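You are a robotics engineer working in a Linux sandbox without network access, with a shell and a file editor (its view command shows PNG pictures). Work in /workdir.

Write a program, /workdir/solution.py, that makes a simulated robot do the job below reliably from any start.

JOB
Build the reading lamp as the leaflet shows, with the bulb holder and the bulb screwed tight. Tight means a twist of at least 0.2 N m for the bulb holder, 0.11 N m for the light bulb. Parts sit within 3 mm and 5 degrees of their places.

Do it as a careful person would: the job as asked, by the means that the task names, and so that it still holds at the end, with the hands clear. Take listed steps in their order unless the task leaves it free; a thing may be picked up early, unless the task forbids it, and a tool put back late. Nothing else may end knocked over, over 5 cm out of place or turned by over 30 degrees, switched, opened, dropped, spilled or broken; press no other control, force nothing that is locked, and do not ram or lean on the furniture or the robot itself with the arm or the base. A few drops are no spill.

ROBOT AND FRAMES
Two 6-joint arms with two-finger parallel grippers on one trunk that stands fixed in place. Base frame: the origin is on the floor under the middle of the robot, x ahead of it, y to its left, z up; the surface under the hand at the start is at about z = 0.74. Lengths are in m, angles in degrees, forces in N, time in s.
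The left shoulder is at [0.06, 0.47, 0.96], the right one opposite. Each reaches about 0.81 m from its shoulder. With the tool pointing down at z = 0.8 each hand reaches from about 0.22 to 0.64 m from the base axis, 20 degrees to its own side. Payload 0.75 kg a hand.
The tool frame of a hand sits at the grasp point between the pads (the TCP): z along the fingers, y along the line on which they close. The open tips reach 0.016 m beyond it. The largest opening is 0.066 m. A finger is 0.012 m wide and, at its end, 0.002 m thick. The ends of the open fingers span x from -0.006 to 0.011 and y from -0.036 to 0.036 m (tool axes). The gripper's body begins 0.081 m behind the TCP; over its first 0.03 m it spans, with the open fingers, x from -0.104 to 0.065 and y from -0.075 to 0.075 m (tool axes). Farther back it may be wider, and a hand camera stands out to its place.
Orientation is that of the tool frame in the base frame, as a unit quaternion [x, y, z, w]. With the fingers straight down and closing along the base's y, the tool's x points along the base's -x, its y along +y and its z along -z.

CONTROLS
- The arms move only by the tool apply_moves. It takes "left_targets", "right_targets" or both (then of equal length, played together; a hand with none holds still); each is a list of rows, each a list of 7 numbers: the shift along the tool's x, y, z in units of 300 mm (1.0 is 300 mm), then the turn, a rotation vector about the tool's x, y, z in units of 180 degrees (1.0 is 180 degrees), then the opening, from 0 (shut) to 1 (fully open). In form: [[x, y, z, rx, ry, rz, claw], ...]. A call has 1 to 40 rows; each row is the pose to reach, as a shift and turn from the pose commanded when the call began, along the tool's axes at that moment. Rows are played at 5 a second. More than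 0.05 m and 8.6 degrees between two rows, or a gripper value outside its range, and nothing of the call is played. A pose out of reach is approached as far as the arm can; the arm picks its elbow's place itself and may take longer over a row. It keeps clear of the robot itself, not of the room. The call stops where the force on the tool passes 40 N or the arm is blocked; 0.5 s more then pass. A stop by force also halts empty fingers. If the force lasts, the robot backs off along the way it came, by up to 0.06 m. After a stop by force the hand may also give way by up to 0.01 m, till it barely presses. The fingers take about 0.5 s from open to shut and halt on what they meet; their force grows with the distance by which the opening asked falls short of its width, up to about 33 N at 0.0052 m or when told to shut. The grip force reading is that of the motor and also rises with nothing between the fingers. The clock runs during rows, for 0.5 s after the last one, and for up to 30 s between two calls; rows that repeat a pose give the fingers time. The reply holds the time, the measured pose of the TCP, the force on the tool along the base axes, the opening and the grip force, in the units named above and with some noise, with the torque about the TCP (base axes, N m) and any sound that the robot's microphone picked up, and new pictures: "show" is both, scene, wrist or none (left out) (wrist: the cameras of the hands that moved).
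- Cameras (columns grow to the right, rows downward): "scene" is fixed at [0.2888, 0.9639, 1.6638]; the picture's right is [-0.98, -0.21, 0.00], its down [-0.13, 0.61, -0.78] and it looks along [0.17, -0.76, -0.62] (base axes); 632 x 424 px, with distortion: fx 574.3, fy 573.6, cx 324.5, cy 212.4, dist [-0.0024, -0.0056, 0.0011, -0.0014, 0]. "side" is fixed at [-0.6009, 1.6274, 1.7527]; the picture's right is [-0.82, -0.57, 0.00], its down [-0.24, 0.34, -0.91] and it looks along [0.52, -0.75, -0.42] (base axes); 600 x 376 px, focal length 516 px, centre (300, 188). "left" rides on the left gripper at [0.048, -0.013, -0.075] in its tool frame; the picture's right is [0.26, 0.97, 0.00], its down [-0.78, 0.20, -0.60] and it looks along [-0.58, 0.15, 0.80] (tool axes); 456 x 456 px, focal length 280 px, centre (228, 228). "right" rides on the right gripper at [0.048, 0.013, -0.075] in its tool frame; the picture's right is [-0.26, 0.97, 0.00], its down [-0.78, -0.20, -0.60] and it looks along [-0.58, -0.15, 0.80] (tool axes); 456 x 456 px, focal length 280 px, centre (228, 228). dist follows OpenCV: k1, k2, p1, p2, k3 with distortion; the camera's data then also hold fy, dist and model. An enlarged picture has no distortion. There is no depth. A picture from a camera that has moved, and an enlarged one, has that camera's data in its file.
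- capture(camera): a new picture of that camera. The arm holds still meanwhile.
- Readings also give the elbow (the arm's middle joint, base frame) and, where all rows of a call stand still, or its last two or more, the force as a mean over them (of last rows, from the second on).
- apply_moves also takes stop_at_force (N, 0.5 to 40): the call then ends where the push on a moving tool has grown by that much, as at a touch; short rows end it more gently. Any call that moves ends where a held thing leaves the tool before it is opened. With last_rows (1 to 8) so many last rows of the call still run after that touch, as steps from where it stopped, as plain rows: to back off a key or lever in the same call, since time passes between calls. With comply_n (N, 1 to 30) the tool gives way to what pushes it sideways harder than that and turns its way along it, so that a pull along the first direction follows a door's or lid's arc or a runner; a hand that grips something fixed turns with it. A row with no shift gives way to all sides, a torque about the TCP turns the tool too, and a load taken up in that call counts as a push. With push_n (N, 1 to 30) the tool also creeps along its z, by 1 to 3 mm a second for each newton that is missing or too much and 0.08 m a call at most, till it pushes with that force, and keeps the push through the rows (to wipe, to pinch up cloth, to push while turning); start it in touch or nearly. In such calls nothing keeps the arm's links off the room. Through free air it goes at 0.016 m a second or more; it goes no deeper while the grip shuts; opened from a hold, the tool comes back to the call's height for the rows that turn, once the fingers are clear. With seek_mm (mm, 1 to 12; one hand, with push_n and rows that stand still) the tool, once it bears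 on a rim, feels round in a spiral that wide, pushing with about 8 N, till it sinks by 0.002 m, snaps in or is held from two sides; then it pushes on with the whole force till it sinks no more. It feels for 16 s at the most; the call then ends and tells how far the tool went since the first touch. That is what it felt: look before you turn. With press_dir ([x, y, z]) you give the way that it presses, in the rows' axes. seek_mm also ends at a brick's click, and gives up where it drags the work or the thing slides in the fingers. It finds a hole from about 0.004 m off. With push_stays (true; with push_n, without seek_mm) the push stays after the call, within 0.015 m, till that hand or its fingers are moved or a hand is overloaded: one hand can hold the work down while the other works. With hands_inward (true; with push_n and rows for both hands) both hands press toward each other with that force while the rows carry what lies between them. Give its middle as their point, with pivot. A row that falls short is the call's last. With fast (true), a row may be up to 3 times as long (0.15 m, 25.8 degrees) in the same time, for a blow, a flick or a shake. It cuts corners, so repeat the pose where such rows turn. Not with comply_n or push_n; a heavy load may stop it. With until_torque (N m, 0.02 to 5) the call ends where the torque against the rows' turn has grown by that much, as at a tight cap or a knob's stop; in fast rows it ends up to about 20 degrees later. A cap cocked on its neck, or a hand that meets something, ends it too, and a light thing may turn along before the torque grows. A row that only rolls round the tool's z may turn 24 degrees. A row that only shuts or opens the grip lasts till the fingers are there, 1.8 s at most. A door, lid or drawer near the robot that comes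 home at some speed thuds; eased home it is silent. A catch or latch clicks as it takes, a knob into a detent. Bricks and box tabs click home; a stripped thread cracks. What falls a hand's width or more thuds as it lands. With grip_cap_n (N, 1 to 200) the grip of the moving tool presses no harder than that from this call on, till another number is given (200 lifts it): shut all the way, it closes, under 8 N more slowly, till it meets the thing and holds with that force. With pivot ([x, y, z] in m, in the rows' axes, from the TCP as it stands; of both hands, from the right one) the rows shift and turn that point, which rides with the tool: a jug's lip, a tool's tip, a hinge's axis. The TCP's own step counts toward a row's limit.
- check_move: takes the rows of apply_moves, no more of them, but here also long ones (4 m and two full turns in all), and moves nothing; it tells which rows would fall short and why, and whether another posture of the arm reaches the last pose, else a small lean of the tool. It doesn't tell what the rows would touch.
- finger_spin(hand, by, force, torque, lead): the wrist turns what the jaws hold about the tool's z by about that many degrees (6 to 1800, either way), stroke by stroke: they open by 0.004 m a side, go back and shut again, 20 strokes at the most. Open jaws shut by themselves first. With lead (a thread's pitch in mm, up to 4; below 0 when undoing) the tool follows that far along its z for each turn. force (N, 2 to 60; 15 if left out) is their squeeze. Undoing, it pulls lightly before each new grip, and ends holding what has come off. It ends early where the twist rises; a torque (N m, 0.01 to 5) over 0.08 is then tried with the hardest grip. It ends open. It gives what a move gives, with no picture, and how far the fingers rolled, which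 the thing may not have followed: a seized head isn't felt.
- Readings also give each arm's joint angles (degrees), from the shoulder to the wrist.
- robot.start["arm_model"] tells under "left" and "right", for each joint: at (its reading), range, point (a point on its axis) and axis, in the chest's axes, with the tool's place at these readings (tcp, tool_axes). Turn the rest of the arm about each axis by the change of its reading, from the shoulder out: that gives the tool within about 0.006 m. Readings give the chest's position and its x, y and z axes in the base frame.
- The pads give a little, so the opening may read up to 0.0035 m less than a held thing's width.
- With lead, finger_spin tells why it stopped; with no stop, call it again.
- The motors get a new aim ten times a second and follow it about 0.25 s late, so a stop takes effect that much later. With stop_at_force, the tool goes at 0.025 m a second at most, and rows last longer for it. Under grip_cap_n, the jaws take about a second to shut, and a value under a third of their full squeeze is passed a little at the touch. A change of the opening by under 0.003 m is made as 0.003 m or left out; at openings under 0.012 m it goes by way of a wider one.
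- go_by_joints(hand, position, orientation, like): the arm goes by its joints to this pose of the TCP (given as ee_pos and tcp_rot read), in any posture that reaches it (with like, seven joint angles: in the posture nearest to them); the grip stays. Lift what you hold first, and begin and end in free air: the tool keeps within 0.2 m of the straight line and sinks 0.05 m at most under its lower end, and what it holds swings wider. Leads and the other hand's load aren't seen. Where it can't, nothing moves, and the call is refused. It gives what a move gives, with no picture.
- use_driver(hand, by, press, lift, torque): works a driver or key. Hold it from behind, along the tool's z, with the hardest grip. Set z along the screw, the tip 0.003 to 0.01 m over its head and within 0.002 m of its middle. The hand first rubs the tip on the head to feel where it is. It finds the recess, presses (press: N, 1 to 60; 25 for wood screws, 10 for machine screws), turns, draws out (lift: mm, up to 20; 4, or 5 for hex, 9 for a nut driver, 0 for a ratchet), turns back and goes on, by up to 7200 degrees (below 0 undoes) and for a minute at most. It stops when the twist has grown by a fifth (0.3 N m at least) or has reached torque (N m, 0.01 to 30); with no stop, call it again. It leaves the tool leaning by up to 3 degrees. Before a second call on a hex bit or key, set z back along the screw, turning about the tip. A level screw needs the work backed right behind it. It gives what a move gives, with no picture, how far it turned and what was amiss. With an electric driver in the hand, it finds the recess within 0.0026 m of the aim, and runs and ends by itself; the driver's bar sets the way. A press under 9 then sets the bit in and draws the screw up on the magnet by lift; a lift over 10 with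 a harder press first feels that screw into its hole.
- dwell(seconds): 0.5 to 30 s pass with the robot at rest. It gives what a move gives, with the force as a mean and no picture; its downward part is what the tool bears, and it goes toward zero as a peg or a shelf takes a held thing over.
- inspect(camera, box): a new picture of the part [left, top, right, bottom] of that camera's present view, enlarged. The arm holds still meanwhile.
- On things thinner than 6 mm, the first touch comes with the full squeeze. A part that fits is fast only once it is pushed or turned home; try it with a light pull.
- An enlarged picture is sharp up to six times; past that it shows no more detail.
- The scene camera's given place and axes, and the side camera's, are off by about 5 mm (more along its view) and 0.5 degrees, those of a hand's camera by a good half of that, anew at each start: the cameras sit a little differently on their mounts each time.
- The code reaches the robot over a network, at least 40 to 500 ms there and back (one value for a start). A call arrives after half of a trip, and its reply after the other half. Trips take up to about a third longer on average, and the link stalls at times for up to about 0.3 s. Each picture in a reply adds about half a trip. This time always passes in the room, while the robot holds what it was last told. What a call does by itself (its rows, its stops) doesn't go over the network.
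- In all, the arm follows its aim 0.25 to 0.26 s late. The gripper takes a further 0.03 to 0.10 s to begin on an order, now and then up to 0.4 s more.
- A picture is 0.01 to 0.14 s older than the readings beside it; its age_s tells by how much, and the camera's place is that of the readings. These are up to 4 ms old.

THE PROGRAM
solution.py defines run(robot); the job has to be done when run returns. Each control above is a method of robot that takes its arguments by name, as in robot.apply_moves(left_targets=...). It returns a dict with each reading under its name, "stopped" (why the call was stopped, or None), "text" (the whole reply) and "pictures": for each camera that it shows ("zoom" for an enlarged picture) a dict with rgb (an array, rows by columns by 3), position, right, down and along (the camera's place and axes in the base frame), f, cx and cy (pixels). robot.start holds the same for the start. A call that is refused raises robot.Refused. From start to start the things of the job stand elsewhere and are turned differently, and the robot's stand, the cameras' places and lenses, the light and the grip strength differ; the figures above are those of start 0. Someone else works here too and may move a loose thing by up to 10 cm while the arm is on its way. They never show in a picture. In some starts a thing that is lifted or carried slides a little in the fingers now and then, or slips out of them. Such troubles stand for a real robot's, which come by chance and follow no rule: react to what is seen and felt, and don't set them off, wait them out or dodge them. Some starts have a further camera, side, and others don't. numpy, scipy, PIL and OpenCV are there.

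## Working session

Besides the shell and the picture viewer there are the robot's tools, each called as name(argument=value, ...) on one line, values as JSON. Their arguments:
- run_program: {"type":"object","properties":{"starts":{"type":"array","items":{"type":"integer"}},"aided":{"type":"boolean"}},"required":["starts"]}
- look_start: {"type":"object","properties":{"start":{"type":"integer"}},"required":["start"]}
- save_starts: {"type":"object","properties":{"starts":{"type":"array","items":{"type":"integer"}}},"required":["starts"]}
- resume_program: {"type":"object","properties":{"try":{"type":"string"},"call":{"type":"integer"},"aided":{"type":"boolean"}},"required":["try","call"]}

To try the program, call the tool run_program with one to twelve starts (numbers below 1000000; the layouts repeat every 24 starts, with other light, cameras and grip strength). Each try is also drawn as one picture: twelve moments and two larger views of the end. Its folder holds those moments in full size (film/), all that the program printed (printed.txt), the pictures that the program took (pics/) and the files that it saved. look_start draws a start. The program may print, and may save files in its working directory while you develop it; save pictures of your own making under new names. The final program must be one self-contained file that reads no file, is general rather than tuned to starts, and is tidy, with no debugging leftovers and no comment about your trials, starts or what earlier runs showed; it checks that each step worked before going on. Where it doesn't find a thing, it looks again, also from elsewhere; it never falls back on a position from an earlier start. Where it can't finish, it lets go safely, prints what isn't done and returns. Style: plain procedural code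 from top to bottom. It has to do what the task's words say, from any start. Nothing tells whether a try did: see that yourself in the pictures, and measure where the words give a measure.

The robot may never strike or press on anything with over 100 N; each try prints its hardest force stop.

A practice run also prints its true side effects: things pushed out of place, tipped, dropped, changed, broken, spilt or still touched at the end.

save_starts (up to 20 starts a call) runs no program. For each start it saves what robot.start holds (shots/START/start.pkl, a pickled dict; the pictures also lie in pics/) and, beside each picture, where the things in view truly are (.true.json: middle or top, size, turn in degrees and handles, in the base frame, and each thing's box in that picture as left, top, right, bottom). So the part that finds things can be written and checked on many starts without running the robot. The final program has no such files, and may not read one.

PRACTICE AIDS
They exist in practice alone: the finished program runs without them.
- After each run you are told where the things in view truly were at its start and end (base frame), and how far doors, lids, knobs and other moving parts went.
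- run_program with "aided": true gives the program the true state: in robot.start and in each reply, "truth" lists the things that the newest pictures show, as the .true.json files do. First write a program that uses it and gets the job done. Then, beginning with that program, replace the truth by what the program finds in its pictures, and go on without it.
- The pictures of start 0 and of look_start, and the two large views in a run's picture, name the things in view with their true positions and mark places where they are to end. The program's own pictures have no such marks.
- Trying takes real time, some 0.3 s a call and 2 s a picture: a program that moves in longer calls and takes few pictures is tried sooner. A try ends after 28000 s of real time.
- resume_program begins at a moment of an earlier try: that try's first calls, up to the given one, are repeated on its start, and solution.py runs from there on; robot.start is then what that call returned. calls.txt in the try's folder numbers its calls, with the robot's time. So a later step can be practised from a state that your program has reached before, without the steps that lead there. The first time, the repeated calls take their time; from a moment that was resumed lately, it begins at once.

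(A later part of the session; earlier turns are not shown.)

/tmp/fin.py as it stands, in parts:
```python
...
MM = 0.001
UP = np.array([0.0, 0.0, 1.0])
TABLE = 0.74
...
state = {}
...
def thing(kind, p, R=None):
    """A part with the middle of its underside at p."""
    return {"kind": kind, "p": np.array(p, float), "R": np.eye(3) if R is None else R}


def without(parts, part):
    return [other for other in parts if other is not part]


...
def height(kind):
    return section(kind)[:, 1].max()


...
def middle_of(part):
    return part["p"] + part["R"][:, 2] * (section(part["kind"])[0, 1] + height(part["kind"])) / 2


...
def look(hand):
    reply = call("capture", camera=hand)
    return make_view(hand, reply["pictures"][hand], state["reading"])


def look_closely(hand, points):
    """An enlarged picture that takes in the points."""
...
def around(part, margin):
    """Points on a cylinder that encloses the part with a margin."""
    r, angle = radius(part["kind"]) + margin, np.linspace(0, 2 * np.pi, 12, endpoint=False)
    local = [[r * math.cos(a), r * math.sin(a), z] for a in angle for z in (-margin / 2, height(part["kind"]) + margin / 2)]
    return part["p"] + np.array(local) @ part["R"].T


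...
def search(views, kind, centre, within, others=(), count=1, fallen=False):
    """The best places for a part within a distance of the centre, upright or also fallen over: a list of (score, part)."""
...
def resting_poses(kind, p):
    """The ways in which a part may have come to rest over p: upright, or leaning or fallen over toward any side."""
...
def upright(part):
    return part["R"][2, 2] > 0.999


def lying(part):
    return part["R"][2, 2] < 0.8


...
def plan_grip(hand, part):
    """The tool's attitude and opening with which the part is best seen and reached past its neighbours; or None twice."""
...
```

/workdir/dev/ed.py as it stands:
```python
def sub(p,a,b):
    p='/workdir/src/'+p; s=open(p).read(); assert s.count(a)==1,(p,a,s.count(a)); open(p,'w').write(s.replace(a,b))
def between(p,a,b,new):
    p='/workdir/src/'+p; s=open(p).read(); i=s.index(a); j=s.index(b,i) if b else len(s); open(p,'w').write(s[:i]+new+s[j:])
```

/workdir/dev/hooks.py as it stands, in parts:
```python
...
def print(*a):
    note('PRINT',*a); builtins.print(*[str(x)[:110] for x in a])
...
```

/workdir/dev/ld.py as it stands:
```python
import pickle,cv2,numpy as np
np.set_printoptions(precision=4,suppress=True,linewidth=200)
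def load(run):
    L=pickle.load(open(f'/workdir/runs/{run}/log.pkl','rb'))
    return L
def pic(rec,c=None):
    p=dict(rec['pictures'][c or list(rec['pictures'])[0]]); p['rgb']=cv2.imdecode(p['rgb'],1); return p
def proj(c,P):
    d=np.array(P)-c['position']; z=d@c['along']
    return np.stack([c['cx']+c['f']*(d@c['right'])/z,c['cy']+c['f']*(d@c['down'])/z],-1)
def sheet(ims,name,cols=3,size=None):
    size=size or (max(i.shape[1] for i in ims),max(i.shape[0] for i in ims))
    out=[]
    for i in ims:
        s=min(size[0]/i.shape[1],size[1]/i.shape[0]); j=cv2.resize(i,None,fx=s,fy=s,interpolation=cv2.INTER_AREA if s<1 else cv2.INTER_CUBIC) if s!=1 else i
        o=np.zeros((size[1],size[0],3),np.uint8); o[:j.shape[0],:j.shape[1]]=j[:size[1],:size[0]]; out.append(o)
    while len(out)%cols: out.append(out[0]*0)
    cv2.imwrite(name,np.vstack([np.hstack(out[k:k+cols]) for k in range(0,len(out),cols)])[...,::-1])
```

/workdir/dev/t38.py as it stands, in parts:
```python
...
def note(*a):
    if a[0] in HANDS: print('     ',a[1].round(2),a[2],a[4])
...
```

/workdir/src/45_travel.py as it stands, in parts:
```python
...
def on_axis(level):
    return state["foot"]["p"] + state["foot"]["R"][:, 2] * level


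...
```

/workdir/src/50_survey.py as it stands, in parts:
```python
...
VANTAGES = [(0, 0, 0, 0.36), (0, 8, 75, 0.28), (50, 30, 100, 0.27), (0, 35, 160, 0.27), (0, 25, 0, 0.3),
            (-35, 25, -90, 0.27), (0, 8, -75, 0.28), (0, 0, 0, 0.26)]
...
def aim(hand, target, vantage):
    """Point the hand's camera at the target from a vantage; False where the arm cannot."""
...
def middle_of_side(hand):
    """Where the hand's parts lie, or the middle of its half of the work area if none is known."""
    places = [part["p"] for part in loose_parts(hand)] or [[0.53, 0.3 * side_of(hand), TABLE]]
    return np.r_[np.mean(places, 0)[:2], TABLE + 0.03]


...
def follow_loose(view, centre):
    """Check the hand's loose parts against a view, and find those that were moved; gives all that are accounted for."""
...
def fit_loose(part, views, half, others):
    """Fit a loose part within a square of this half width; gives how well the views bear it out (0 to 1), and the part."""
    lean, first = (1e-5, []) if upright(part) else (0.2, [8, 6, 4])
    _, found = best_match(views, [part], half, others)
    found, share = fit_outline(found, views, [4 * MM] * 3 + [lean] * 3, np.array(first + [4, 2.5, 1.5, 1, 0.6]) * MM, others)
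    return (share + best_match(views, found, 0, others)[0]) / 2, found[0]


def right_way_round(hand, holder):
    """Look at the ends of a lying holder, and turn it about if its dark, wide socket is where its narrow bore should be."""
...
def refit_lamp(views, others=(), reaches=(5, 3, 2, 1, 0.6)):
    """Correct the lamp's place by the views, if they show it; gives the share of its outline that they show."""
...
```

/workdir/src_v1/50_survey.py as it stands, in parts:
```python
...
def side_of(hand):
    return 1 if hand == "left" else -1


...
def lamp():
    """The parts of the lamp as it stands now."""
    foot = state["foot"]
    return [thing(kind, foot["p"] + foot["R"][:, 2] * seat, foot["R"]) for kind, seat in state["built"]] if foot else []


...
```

run_program(starts=[139,136,140,141,142], aided=true)

```text
start 139: the program ran to its end; ended at 1649 s after 540 calls; force stops 0; side effects: none; picture: runs/048_start139/film.png
truly, at the start (base frame, m): lamp foot middle [0.552, -0.027, 0.823], turned -89.0 degrees; brass collar middle [0.544, 0.189, 0.752], turned -1.0 degrees; cherry ball middle [0.645, 0.278, 0.764], turned -1.0 degrees; brass ring middle [0.444, 0.19, 0.751], turned -1.0 degrees; marble drum middle [0.644, 0.188, 0.758], turned -1.0 degrees; brass ring middle [0.545, 0.279, 0.751], turned -1.0 degrees; cherry cone middle [0.445, 0.28, 0.76], turned -1.0 degrees; brass dish middle [0.455, -0.3, 0.753], turned 0.0 degrees; opal sleeve middle [0.535, -0.3, 0.794], turned 0.0 degrees; lamp shade middle [0.648, -0.35, 0.775], turned 0.0 degrees; bulb holder middle [0.53, -0.4, 0.763], turned 0.0 degrees; light bulb middle [0.465, -0.4, 0.779], turned 0.0 degrees; grey bead tray middle [0.545, 0.234, 0.747], turned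 -91.0 degrees
truly, at the end (base frame, m): 
Looking again, as the left arm stopped (left hand): the held thing left the tool; the commanded pose is now th
Looking again, as the ring cannot be reached.
Looking again, as the ring cannot be found.
Looking again, as the ring cannot be found.
Looking again, as the ring cannot be found.
Looking again, as the ring cannot be found.
Looking again, as the ring cannot be found.
Looking again, as the ring cannot be found.
Looking again, as the ring cannot be found.
Looking again, as the ring cannot be found.
Looking again, as the ring cannot be found.
Stopped, as the ring could not be put in its place. Not done: ring, cone, dish, holder, bulb, sleeve, shade.

start 136: the program ran to its end; ended at 1685 s after 920 calls; force stops 0; side effects: none; picture: runs/048_start136/film.png
truly, at the start (base frame, m): lamp foot middle [0.555, -0.066, 0.823], turned -68.0 degrees; brass collar middle [0.558, 0.197, 0.752], turned 7.0 degrees; cherry ball middle [0.647, 0.298, 0.764], turned 7.0 degrees; brass ring middle [0.459, 0.185, 0.751], turned 7.0 degrees; marble drum middle [0.657, 0.209, 0.758], turned 7.0 degrees; brass ring middle [0.548, 0.286, 0.751], turned 7.0 degrees; cherry cone middle [0.448, 0.275, 0.76], turned 7.0 degrees; brass dish middle [0.449, -0.296, 0.753], turned 5.0 degrees; opal sleeve middle [0.529, -0.289, 0.794], turned 5.0 degrees; lamp shade middle [0.646, -0.33, 0.775], turned 5.0 degrees; bulb holder middle [0.532, -0.389, 0.763], turned 5.0 degrees; light bulb middle [0.467, -0.395, 0.779], turned 5.0 degrees; grey bead tray middle [0.553, 0.242, 0.747], turned -83.0 degrees; grey shade tray middle [0.568, -0.336, 0.752], turned -85.0 degrees
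truly, at the end (base frame, m): lamp foot middle [0.291, -0.089, 0.823], turned -43.0 degrees; brass collar middle [0.291, -0.088, 0.776], turned -31.0 degrees; cherry ball middle [0.292, -0.088, 0.8], turned -45.0 degrees; brass ring middle [0.291, -0.089, 0.858], turned -28.0 degrees; marble drum middle [0.292, -0.088, 0.84], turned -41.0 degrees; brass ring middle [0.292, -0.088, 0.823], turned -42.0 degrees; cherry cone middle [0.291, -0.089, 0.877], turned -39.0 degrees; brass dish middle [0.291, -0.088, 0.898], turned 30.0 degrees; opal sleeve middle [0.529, -0.289, 0.794], turned 5.0 degrees; lamp shade middle [0.646, -0.33, 0.775], turned 5.0 degrees; bulb holder middle [0.291, -0.089, 0.912], turned 19.0 degrees; light bulb middle [0.291, -0.089, 0.944], turned 36.0 degrees; divider middle [0.385, 0.543, 0.784], turned -90.0 degrees; brass finial middle [0.275, 0.53, 0.754], turned 0.0 degrees; divider middle [0.385, 0.591, 0.784], turned -90.0 degrees; brass finial middle [0.275, 0.58, 0.754], turned 0.0 degrees

start 140: the program ran to its end; ended at 1900 s after 1291 calls; force stops 3, the hardest at 40 N; side effects: none; picture: runs/048_start140/film.png
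truly, at the start (base frame, m): lamp foot middle [0.563, -0.024, 0.823], turned -73.0 degrees; brass collar middle [0.548, 0.192, 0.752], turned -3.0 degrees; cherry ball middle [0.652, 0.277, 0.764], turned -3.0 degrees; brass ring middle [0.448, 0.197, 0.751], turned -3.0 degrees; marble drum middle [0.648, 0.188, 0.758], turned -3.0 degrees; brass ring middle [0.552, 0.282, 0.751], turned -3.0 degrees; cherry cone middle [0.452, 0.287, 0.76], turned -3.0 degrees; brass dish middle [0.453, -0.332, 0.753], turned 8.0 degrees; opal sleeve middle [0.532, -0.321, 0.794], turned 8.0 degrees; lamp shade middle [0.651, -0.355, 0.775], turned 8.0 degrees; bulb holder middle [0.541, -0.421, 0.763], turned 8.0 degrees; light bulb middle [0.477, -0.429, 0.779], turned 8.0 degrees; grey bead tray middle [0.55, 0.237, 0.747], turned -93.0 degrees; divider middle [0.385, 0.543, 0.784], turned -90.0 degrees; spindle middle [0.495, 0.54, 0.796], turned 0.0 degrees; brass finial middle [0.275, 0.53, 0.754], turned 0.0 degrees
truly, at the end (base frame, m): lamp foot middle [0.287, -0.074, 0.823], turned -55.0 degrees; brass collar middle [0.287, -0.074, 0.776], turned -52.0 degrees; cherry ball middle [0.288, -0.074, 0.8], turned -64.0 degrees; brass ring middle [0.288, -0.073, 0.823], turned -45.0 degrees; marble drum middle [0.288, -0.074, 0.84], turned -57.0 degrees; brass ring middle [0.288, -0.074, 0.858], turned -56.0 degrees; cherry cone middle [0.288, -0.074, 0.877], turned -41.0 degrees; brass dish middle [0.288, -0.074, 0.898], turned 74.0 degrees; opal sleeve middle [0.532, -0.321, 0.794], turned 8.0 degrees; lamp shade middle [0.651, -0.355, 0.775], turned 8.0 degrees; bulb holder middle [0.287, -0.074, 0.912], turned 23.0 degrees; light bulb middle [0.287, -0.074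, 0.945], turned 45.0 degrees; divider middle [0.385, 0.543, 0.784], turned -90.0 degrees; brass finial middle [0.275, 0.53, 0.754], turned 0.0 degrees; divider middle [0.385, 0.591, 0.784], turned -90.0 degrees; spindle middle [0.495, 0.54, 0.796], turned 0.0 degrees
Looking again, as the drum is no longer where it was seen.
Looking again, as the right arm stopped in row 2 (right hand): the force on the tool passed its limit at 40 N 
Looking again, as the right arm stopped in row 2 (right hand): the held thing left the tool; the commanded pos
Looking again, as the right arm stopped in row 2 (right hand): the force on the tool passed its limit at 40 N 
Looking again, as the right arm stopped in row 2 (right hand): the force on the tool passed its limit at 40 N

start 141: the program ran to its end; ended at 1625 s after 1068 calls; force stops 0; side effects: none; picture: runs/048_start141/film.png
truly, at the start (base frame, m): lamp foot middle [0.558, -0.09, 0.823], turned -77.0 degrees; brass collar middle [0.585, 0.202, 0.752], turned 5.0 degrees; cherry ball middle [0.678, 0.299, 0.764], turned 5.0 degrees; brass ring middle [0.485, 0.194, 0.751], turned 5.0 degrees; marble drum middle [0.685, 0.21, 0.758], turned 5.0 degrees; brass ring middle [0.578, 0.291, 0.751], turned 5.0 degrees; cherry cone middle [0.478, 0.283, 0.76], turned 5.0 degrees; brass dish middle [0.461, -0.308, 0.753], turned -3.0 degrees; opal sleeve middle [0.541, -0.312, 0.794], turned -3.0 degrees; lamp shade middle [0.652, -0.367, 0.775], turned -3.0 degrees; bulb holder middle [0.531, -0.412, 0.763], turned -3.0 degrees; light bulb middle [0.466, -0.409, 0.779], turned -3.0 degrees
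truly, at the end (base frame, m): lamp foot middle [0.291, -0.083, 0.823], turned -44.0 degrees; brass collar middle [0.291, -0.083, 0.776], turned -39.0 degrees; cherry ball middle [0.291, -0.083, 0.8], turned -51.0 degrees; brass ring middle [0.291, -0.083, 0.823], turned -27.0 degrees; marble drum middle [0.291, -0.083, 0.84], turned -39.0 degrees; brass ring middle [0.29, -0.083, 0.858], turned -43.0 degrees; cherry cone middle [0.29, -0.083, 0.877], turned -38.0 degrees; brass dish middle [0.29, -0.083, 0.898], turned 30.0 degrees; opal sleeve middle [0.541, -0.312, 0.794], turned -3.0 degrees; lamp shade middle [0.652, -0.367, 0.775], turned -3.0 degrees; bulb holder middle [0.291, -0.083, 0.912], turned 22.0 degrees; light bulb middle [0.291, -0.083, 0.945], turned 29.0 degrees; divider middle [0.385, 0.543, 0.784], turned -90.0 degrees; divider middle [0.385, 0.591, 0.784], turned -90.0 degrees; spindle middle [0.495, 0.54, 0.796], turned 0.0 degrees; divider middle [0.385, 0.639, 0.784], turned -90.0 degrees
Looking again, as the collar is no longer where it was seen.
Looking again, as the ball has swung in the fingers.
Looking again, as the right arm stopped in row 2 (right hand): the held thing left the tool; the commanded pos

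start 142: the program ran to its end; ended at 1271 s after 921 calls; force stops 0; side effects: none; picture: runs/048_start142/film.png
truly, at the start (base frame, m): lamp foot middle [0.546, -0.115, 0.823], turned -64.0 degrees; brass collar middle [0.551, 0.176, 0.752], turned -12.0 degrees; cherry ball middle [0.667, 0.244, 0.764], turned -12.0 degrees; brass ring middle [0.453, 0.196, 0.751], turned -12.0 degrees; marble drum middle [0.649, 0.156, 0.758], turned -12.0 degrees; brass ring middle [0.569, 0.264, 0.751], turned -12.0 degrees; cherry cone middle [0.471, 0.284, 0.76], turned -12.0 degrees; brass dish middle [0.456, -0.328, 0.753], turned 1.0 degrees; opal sleeve middle [0.536, -0.326, 0.794], turned 1.0 degrees; lamp shade middle [0.65, -0.373, 0.775], turned 1.0 degrees; bulb holder middle [0.533, -0.426, 0.763], turned 1.0 degrees; light bulb middle [0.468, -0.428, 0.779], turned 1.0 degrees; grey shade tray middle [0.572, -0.375, 0.752], turned -89.0 degrees
truly, at the end (base frame, m): lamp foot middle [0.29, -0.083, 0.823], turned -36.0 degrees; brass collar middle [0.29, -0.082, 0.776], turned -49.0 degrees; cherry ball middle [0.291, -0.083, 0.8], turned -57.0 degrees; brass ring middle [0.29, -0.082, 0.858], turned -46.0 degrees; marble drum middle [0.29, -0.082, 0.84], turned -53.0 degrees; brass ring middle [0.291, -0.083, 0.823], turned -59.0 degrees; cherry cone middle [0.29, -0.082, 0.877], turned -58.0 degrees; brass dish middle [0.29, -0.083, 0.898], turned 55.0 degrees; opal sleeve middle [0.536, -0.326, 0.794], turned 1.0 degrees; lamp shade middle [0.65, -0.373, 0.775], turned 1.0 degrees; bulb holder middle [0.29, -0.083, 0.912], turned 32.0 degrees; light bulb middle [0.29, -0.083, 0.945], turned 50.0 degrees; divider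 middle [0.385, 0.543, 0.784], turned -90.0 degrees; divider middle [0.385, 0.591, 0.784], turned -90.0 degrees; spindle middle [0.495, 0.54, 0.796], turned 0.0 degrees; divider middle [0.385, 0.639, 0.784], turned -90.0 degrees
```

```bash
cd /workdir; cat > dev/t60.py <<'E'
import sys,re,glob,numpy as np
nan=np.nan
for f in sorted(glob.glob(f'/workdir/runs/{sys.argv[1]}_start*')):
    print('==',f[-3:])
    for l in open(f+'/notes.txt'):
        x=l.split()
        if len(x)<2: continue
        if x[1] in('FIRST','SECOND'):
            y=eval(l[l.index('['):]); print(' ',x[1],x[2],x[3],'holder-foot',y[2]-y[0],'bulb-holder',y[3]-y[2] if x[2]=='bulb' else '')
        if x[1]=='released':
            y=eval(l[l.index('['):]); print('  released',y[2]-y[0],y[3]-y[2])
        if x[1]=='SWEEP':
            R=np.array(eval(l[l.index('['):])); a=R[:,5]-R[:,3] if x[2]=='holder' else R[:,6]-R[:,5]
            print('   ',x[2][0],x[3],' '.join('%.0f:%.0f'%(u,100*v) for u,v in zip(a,R[:,1])), '| foot',R[-1,3]-R[0,3],'' if x[2]=='holder' else 'holder %s'%(R[-1,5]-R[0,5]))
E
python3 dev/t60.py 048
```

```text
== 136
  FIRST holder 0.325 holder-foot 77.0 bulb-holder 
    h undo 81:-33 86:-35 91:-29 96:-27 101:-22 106:-21 111:-15 116:-20 117:-14 122:-21 127:-12 132:-15 137:-14 | foot 1.0 
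    h on 132:4 128:4 123:6 118:6 113:10 108:14 103:18 98:12 93:23 89:24 84:29 79:36 78:30 77:12 76:28 75:36 72:42 68:45 65:46 | foot 0.0 
  released 64.0 -15.0
    h undo 65:-26 66:-41 70:-49 75:-36 80:-41 83:-32 88:-26 93:-29 98:-24 103:-21 108:-15 116:-21 121:-12 | foot 0.0 
  SECOND holder 0.295 holder-foot 80.0 bulb-holder 
  FIRST bulb 0.355 holder-foot 73.0 bulb-holder 17.0
    b undo 20:-27 24:-24 28:-22 33:-18 37:-16 42:-15 48:-10 53:-10 57:-12 63:-7 67:-10 72:-10 78:-8 | foot 0.0 holder 3.0
    b on 73:1 68:3 63:-2 58:-6 53:1 48:-1 44:4 39:9 34:9 29:16 26:15 21:18 17:20 17:42 17:47 17:52 | foot 0.0 holder -16.0
  released 61.0 17.0
    b undo 20:-26 25:-24 29:-22 33:-17 38:-15 43:-14 48:-8 53:-10 58:-10 63:-12 68:-10 73:-12 78:-8 | foot 0.0 holder 2.0
  SECOND bulb 0.185 holder-foot 62.0 bulb-holder 17.0
== 139
== 140
  FIRST holder 0.26 holder-foot 100.0 bulb-holder 
  FIRST holder 0.29 holder-foot 95.0 bulb-holder 
    h undo 95:-39 99:-40 104:-37 109:-31 114:-28 119:-25 125:-24 130:-18 135:-17 140:-16 145:-17 150:-15 159:-17 | foot 0.0 
  FIRST holder 0.39 holder-foot 84.0 bulb-holder 
  FIRST holder 0.31 holder-foot 94.0 bulb-holder 
    h undo 97:-40 102:-39 107:-36 112:-28 117:-26 122:-21 125:-19 138:-20 143:-17 148:-11 153:-16 158:-15 167:-12 | foot 0.0 
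    h on 162:1 157:-3 153:5 147:0 142:4 137:4 133:4 128:9 123:11 118:16 113:16 108:22 103:24 98:32 94:37 89:44 85:44 81:52 | foot 0.0 
  released 81.0 -18.0
    h undo 81:-24 81:-25 82:-46 85:-51 90:-49 95:-43 101:-38 106:-34 107:-33 112:-33 117:-28 122:-24 127:-25 | foot 1.0 
  FIRST holder 0.33 holder-foot 92.0 bulb-holder 
    h undo 95:-40 108:-34 113:-25 114:-28 119:-23 124:-19 129:-20 122:-8 127:-17 132:-21 141:-16 146:-16 152:-14 | foot 0.0 
    h on 147:-5 142:1 137:5 132:5 127:8 122:5 118:15 113:17 108:18 105:18 104:8 103:19 99:28 95:30 91:34 87:42 83:48 79:53 76:48 | foot 0.0 
  released 76.0 -14.0
    h undo 76:-21 77:-48 79:-58 84:-55 89:-48 94:-45 110:-20 110:-24 113:-29 118:-23 123:-21 128:-22 134:-16 | foot -1.0 
  SECOND holder 0.31 holder-foot 96.0 bulb-holder 
  FIRST bulb 0.28 holder-foot 90.0 bulb-holder 22.0
    b undo 26:-30 30:-29 34:-23 39:-22 44:-13 48:-14 54:-18 58:-13 63:-9 68:-12 74:-12 79:-12 84:-10 | foot 0.0 holder 3.0
    b on 79:-3 74:-5 68:-1 64:-2 59:0 53:0 49:-3 44:2 39:5 34:10 31:12 26:18 22:18 22:44 22:47 21:51 | foot 0.0 holder -15.0
  released 77.0 22.0
    b undo 26:-34 30:-29 34:-24 39:-18 43:-23 49:-12 54:-12 59:-14 64:-13 69:-11 74:-13 79:-12 84:-11 | foot 0.0 holder 2.0
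  SECOND bulb 0.17 holder-foot 78.0 bulb-holder 22.0
== 141
  FIRST holder 0.3 holder-foot 84.0 bulb-holder 
    h undo 88:-33 93:-36 98:-30 103:-27 108:-25 113:-21 119:-19 107:-26 94:-17 95:-15 95:-35 96:-39 99:-29 | foot 5.0 
  FIRST holder 0.29 holder-foot 84.0 bulb-holder 
    h undo 88:-37 93:-34 98:-29 106:-20 110:-20 116:-15 121:-16 126:-13 131:-13 138:-8 143:-14 148:-9 153:-13 | foot 0.0 
    h on 148:-2 143:2 138:3 133:7 129:4 124:8 119:9 114:13 104:5 112:11 107:11 103:19 100:21 95:20 91:30 90:22 90:6 89:29 86:35 | foot -1.0 
  released 86.0 -46.0
    h undo 89:-36 94:-33 99:-25 106:-25 111:-19 116:-16 121:-13 126:-15 131:-11 136:-12 141:-12 147:-10 151:-7 | foot 0.0 
  SECOND holder 0.32 holder-foot 84.0 bulb-holder 
  FIRST bulb 0.16 holder-foot 82.0 bulb-holder 8.0
    b undo 11:-32 16:-26 20:-26 24:-15 29:-12 34:-13 39:-11 44:-11 49:-10 54:-9 59:-15 63:-9 68:-9 | foot 0.0 holder 3.0
    b on 63:-2 58:1 54:1 49:2 44:-5 39:1 34:1 29:2 25:9 21:11 15:10 12:17 8:14 7:28 7:36 7:39 8:38 | foot -1.0 holder -21.0
  released 66.0 7.0
    b undo 11:-33 15:-27 20:-21 24:-22 29:-15 34:-16 39:-13 44:-12 49:-13 54:-11 59:-12 64:-13 69:-10 | foot 0.0 holder 2.0
  SECOND bulb 0.17 holder-foot 66.0 bulb-holder 7.0
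== 142
  FIRST holder 0.26 holder-foot 68.0 bulb-holder 
    h undo 68:-37 69:-29 70:-30 70:-35 72:-44 73:-27 76:-43 81:-39 86:-36 91:-27 122:-3 127:-18 132:-15 | foot 1.0 
    h on 126:-3 125:1 121:11 116:5 111:10 106:12 99:4 95:16 90:18 95:21 91:20 86:26 81:22 78:34 74:25 71:40 67:38 66:29 64:41 | foot -1.0 
  released 64.0 -27.0
    h undo 65:-35 66:-33 66:-33 69:-34 74:-38 79:-37 84:-31 89:-24 95:-26 100:-24 105:-17 110:-22 115:-16 | foot 0.0 
  SECOND holder 0.26 holder-foot 77.0 bulb-holder 
  FIRST bulb 0.16 holder-foot 75.0 bulb-holder 16.0
    b undo 19:-27 23:-26 28:-25 32:-19 37:-14 41:-10 46:-11 51:-11 56:-13 61:-10 66:-12 71:-11 76:-14 | foot 0.0 holder 3.0
    b on 71:-2 66:0 61:2 56:2 51:1 47:0 42:5 37:4 32:6 28:11 23:16 20:18 15:27 15:35 16:40 15:41 | foot 0.0 holder -13.0
  released 66.0 15.0
    b undo 19:-26 23:-28 28:-27 32:-19 37:-15 42:-13 47:-12 53:-10 57:-10 62:-11 66:-9 72:-13 76:-9 | foot 0.0 holder 3.0
  SECOND bulb 0.16 holder-foot 68.0 bulb-holder 18.0
```

```bash
cd /workdir
awk '/===== ring/{n++} n==2' runs/048_start139/notes.txt | sed 's/  */ /g' | cut -c1-250 | head -40; cd dev; python3 - <<'E'
from ld import *
import glob,re,collections
c=collections.Counter()
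for f in sorted(glob.glob('/workdir/runs/048_start*')):
    for r in load(f.split('/')[-1]):
        for l in r.get('text','').split('\n'):
            if re.search('sound|crack|thud|click|heard|micro',l): c[(f[-3:],r['n'],l[:100])]+=1
print(list(c)[:20])
E
```

```text
 #253 ===== ring
 #262 found ring [0.3542 0.0146 0.746 ] [ 0.3239 -0.2014 0.746 ] 0.7749
 #262 PRINT Looking again, as the ring cannot be reached.
 #277 lost 0.7411 [ 0.3221 -0.2066 0.7478] [-0. -0. 1.]
 #277 studied ring [] []
 #292 PRINT Looking again, as the ring cannot be found.
 #307 lost 0.7378 [ 0.3218 -0.2067 0.7481] [-0. -0. 1.]
 #307 studied ring [] []
 #322 PRINT Looking again, as the ring cannot be found.
 #337 lost 0.7367 [ 0.3218 -0.2066 0.748 ] [0. 0. 1.]
 #337 studied ring [] []
 #352 PRINT Looking again, as the ring cannot be found.
 #367 lost 0.734 [ 0.322 -0.2064 0.7485] [-0. 0. 1.]
 #367 studied ring [] []
 #382 PRINT Looking again, as the ring cannot be found.
 #397 lost 0.7371 [ 0.3218 -0.2064 0.7488] [0. 0. 1.]
 #397 studied ring [] []
 #412 PRINT Looking again, as the ring cannot be found.
 #427 lost 0.7383 [ 0.3219 -0.2063 0.7489] [-0. -0. 1.]
 #427 studied ring [] []
 #442 PRINT Looking again, as the ring cannot be found.
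 #457 lost 0.7306 [ 0.3217 -0.2067 0.7481] [-0. -0. 1.]
 #457 studied ring [] []
 #472 PRINT Looking again, as the ring cannot be found.
 #487 lost 0.7437 [ 0.3219 -0.2068 0.7479] [-0. 0. 1.]
 #487 studied ring [] []
 #502 PRINT Looking again, as the ring cannot be found.
 #517 lost 0.7401 [ 0.3215 -0.2064 0.7486] [-0. 0. 1.]
 #517 studied ring [] []
 #532 PRINT Looking again, as the ring cannot be found.
 #532 PRINT Stopped, as the ring could not be put in its place. Not done: ring, cone, dish, holder, bulb, sleeve, shade.
[('139', 185, 'heard: thud')]
```

View /workdir/runs/048_start139/film.png

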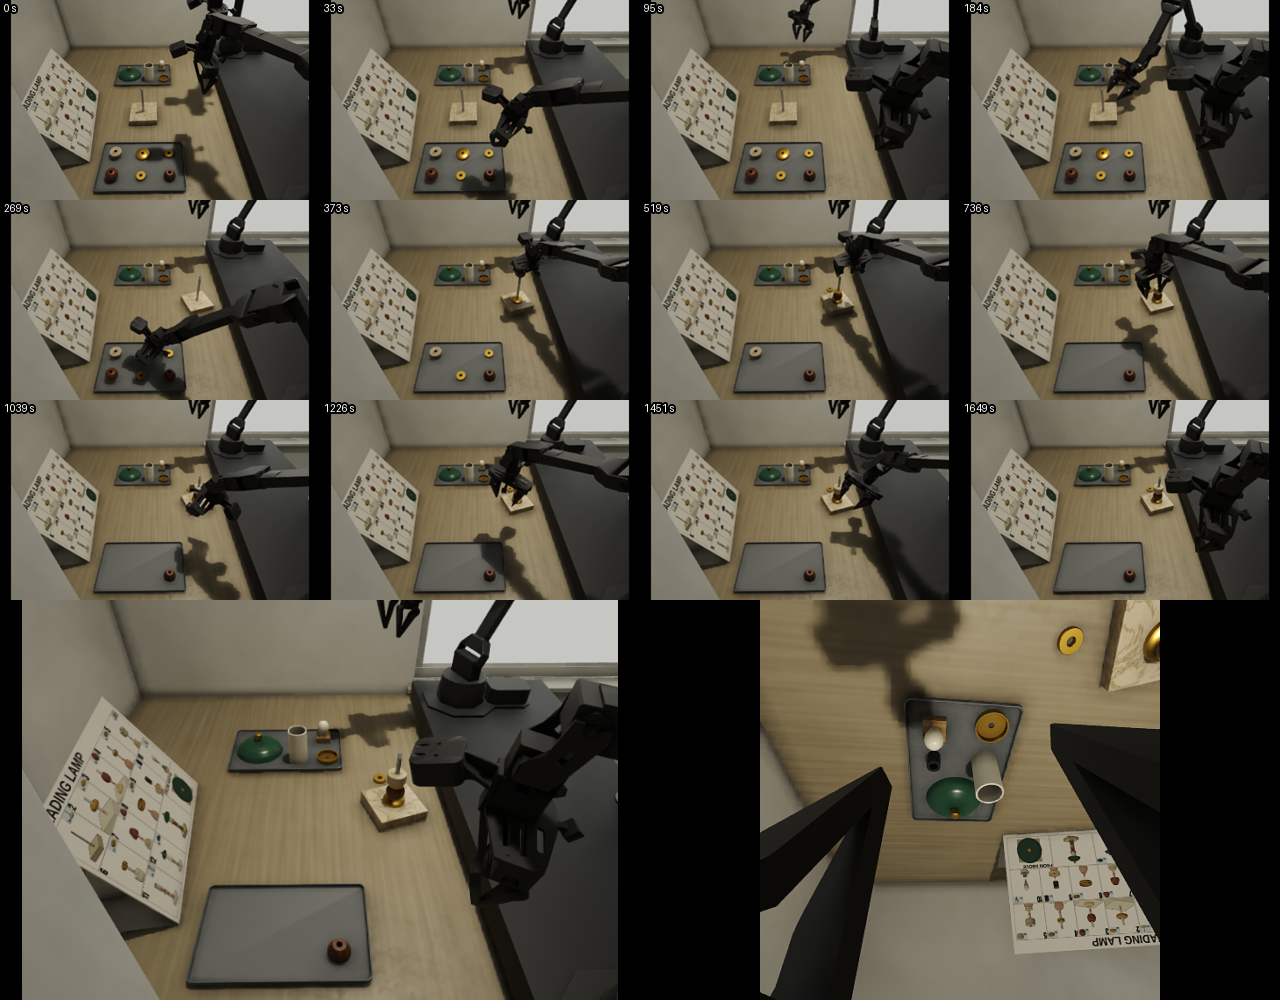

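```bash
cd /workdir/dev && python3 - <<'E'
from ed import *
# ---- find gives True/False, and remembers a likely place that this hand cannot study
between('50_survey.py','def study(hand','def refit_lamp(','''def close_views(hand, kind, p):
    """Enlarged views of a place from two sides, as far as the arm gets there."""
    views = []
    for vantage in VANTAGES[::-1]:
        if len(views) < 2 and aim(hand, p, vantage):
            views.append(look_closely(hand, around(thing(kind, p - UP * height(kind) / 2), 0.045)))
    return views


def study(hand, guess, others):
    """Look closely at where a part seems to be; gives it in the pose that it has there, or None if it is not there."""
    kind, p = guess["kind"], middle_of(guess)
    views = close_views(hand, kind, p)
    if not views:
        return guess if plan_grip(hand, guess)[0] is None else None  # too far to study, and then for the other hand
    fits = [fit_loose(pose, views, 0.025, others) for pose in resting_poses(kind, p)]
    note("studied", kind, [(round(a, 2), b["R"][:, 2].round(2)) for a, b in sorted(fits, key=lambda fit: -fit[0])[:4]], fits and fits[0][0])
    quality, found = max(fits, key=lambda fit: fit[0] + 0.04 * upright(fit[1]))
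    if quality < 0.42:
        return None
    return right_way_round(hand, found) if kind == "holder" and lying(found) else found


def find(hand, part, after_mishap):
    """Look over the loose parts, from one place after another, for this part, however it may lie; tells whether it was found."""
    centres = [np.r_[p[:2], TABLE + 0.03] for p in (part["p"], middle_of_side(hand), on_axis(0) + [0.06, 0.06 * side_of(hand), 0])]
    for vantage in VANTAGES:
        for centre in centres:
            if not aim(hand, centre, vantage):
                continue
            view = look(hand)
            if any(each is part for each in follow_loose(view, centre)) and not after_mishap:
                return True
            others = without(state["loose"], part) + lamp()
            guesses = search([view], part["kind"], centre, 0.2, others, 5, fallen=True)
            fits = [fit_loose(guess, [view], 4 * MM, others) for score, guess in guesses if score > 0.2]
            for quality, guess in sorted(fits, key=lambda fit: -fit[0]):
                note("lost", quality, middle_of(guess), guess["R"][:, 2])
                found = study(hand, guess, others) if quality > 0.38 else None
                if found:
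                    part.update(found)
                    return True
    return False


''')
E
cat e32.py; sed -n 1,200p ../src/50_survey.py | grep -n "def " | head -30
```

```text
# recovery practice: let go of each part on purpose on its way to the lamp, and see whether the program gets it back upright
ORDER=globals().get('ORDER') or ['holder','sleeve','dish','bulb','shade','cone','drum','ring','collar','ball']
class Done(Exception): pass
NOW={}
def steps_left(): return [s for s in STEPS if s[0]==NOW.get('kind','collar')][:1]
def unconfirmed(): return []
def brief(kind):
    out=[]
    for cam in ('scene','left','right'):
        call('capture',camera=cam)
        out=[(t['centre'],t['tilt']) for t in truth(kind)]
        if out: break
    return out
def setter(hand,seat):
    kind=NOW['kind']
    if not NOW.get('dropped'):
        NOW['dropped']=True; NOW['home']=state[hand]['taken_at']
        az=bearing(hand,state['foot']['p'])
        p,R=tool_for(hand,on_axis(0.21)-heading(az)*0.03)
        rise(hand,tool(hand)[0][2]+0.87-held_part(hand)['p'][2])
        a=joints(hand); b=posture(hand,p,R); n=14; k=int(RNG.integers(1,9))
        p0,R0=state[hand]['command']; poses=[chain(hand,holding_at(hand,a+(b-a)*i/n))[:2] for i in range(1,k+4)]
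        rows=[np.r_[R0.T@(p-p0)/.3,turn_of(R0.T@R)/np.pi,float(i>=k)].tolist() for i,(p,R) in enumerate(poses)]
        call('apply_moves',**{hand+'_targets':rows}); state[hand]['command']=poses[-1]; state[hand]['opening']=1.0
        r=call('dwell',seconds=3); print('DROP',kind,k,brief(kind))
        lose(kind,tool(hand)[0]); state[hand]['held']=None
        raise Trouble('dropped for practice')
    if askew(hand): raise Trouble('askew')
    state[hand]['taken_at']=NOW['home']; put_down(hand); print('BACK',kind,brief(kind),state['reading']['t']); raise Done()
thread_on=setter
for k in SETTERS: SETTERS[k]=setter
def build():
    global RNG
    RNG=np.random.default_rng(int(state['foot']['p'][0]*1e6))
    park('left')
    for kind in ORDER:
        hand='left' if kind in KINDS['left'] else 'right'
        NOW.clear(); NOW['kind']=kind; note('=====',kind)
        try: add_part(hand,kind,0.03)
        except Done: pass
        except Trouble as e:
            print('FAILED',kind,e,brief(kind)); stand_down(hand)
        park(hand); dump()
_find=find
def find(hand,part,after):
    NOW['finds']=NOW.get('finds',0)+1
    if NOW.get('lost') or NOW['finds']>5:
        state['loose']=without(state['loose'],part); print('LOST',part['kind'],brief(part['kind'])); raise Done()
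    try: _find(hand,part,after)
    except Trouble as e:
        NOW['lost']='cannot be found' in str(e); raise
_back_off=back_off
def back_off(hand):
    kind=steps_left()[0][0] if steps_left() else 'shade'
    note('MISHAP',kind,'held' if state[hand]['held'] else 'empty',opening(hand),tool(hand)[0],'t',state['reading']['t'])
    _back_off(hand)
    if 'truth' in state['robot'].start: tell(kind,'rod')
_run=run
def run(robot):
    try:
        if 'SAVED' in globals():
            dev_begin(robot); state.setdefault('twist',{})
            for h in HANDS: state[h].setdefault('moments',[]); state[h].setdefault('taken_at',None)
            try: build(); print('The lamp is built.')
            except Trouble as e: print('TROUBLE',e)
        else:
            state['reading']=dict(robot.start); _rec('start',robot.start,{}); LOG[0]['start']=dict(robot.start)
            _run(robot)
    except Exception: traceback.print_exc()
    finally:
        dump()
11:def aim(hand, target, vantage):
23:def loose_parts(hand):
27:def middle_of_side(hand):
33:def survey(hand):
50:def follow_loose(view, centre):
67:def fit_loose(part, views, half, others):
75:def right_way_round(hand, holder):
91:def close_views(hand, kind, p):
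100:def study(hand, guess, others):
114:def find(hand, part, after_mishap):
136:def refit_lamp(views, others=(), reaches=(5, 3, 2, 1, 0.6)):
145:def spot_lamp(view, others=()):
159:def find_lamp(hand, centre, within):
178:def seen_on_lamp(views, kind, seat):
191:def in_place(part, seat):
```

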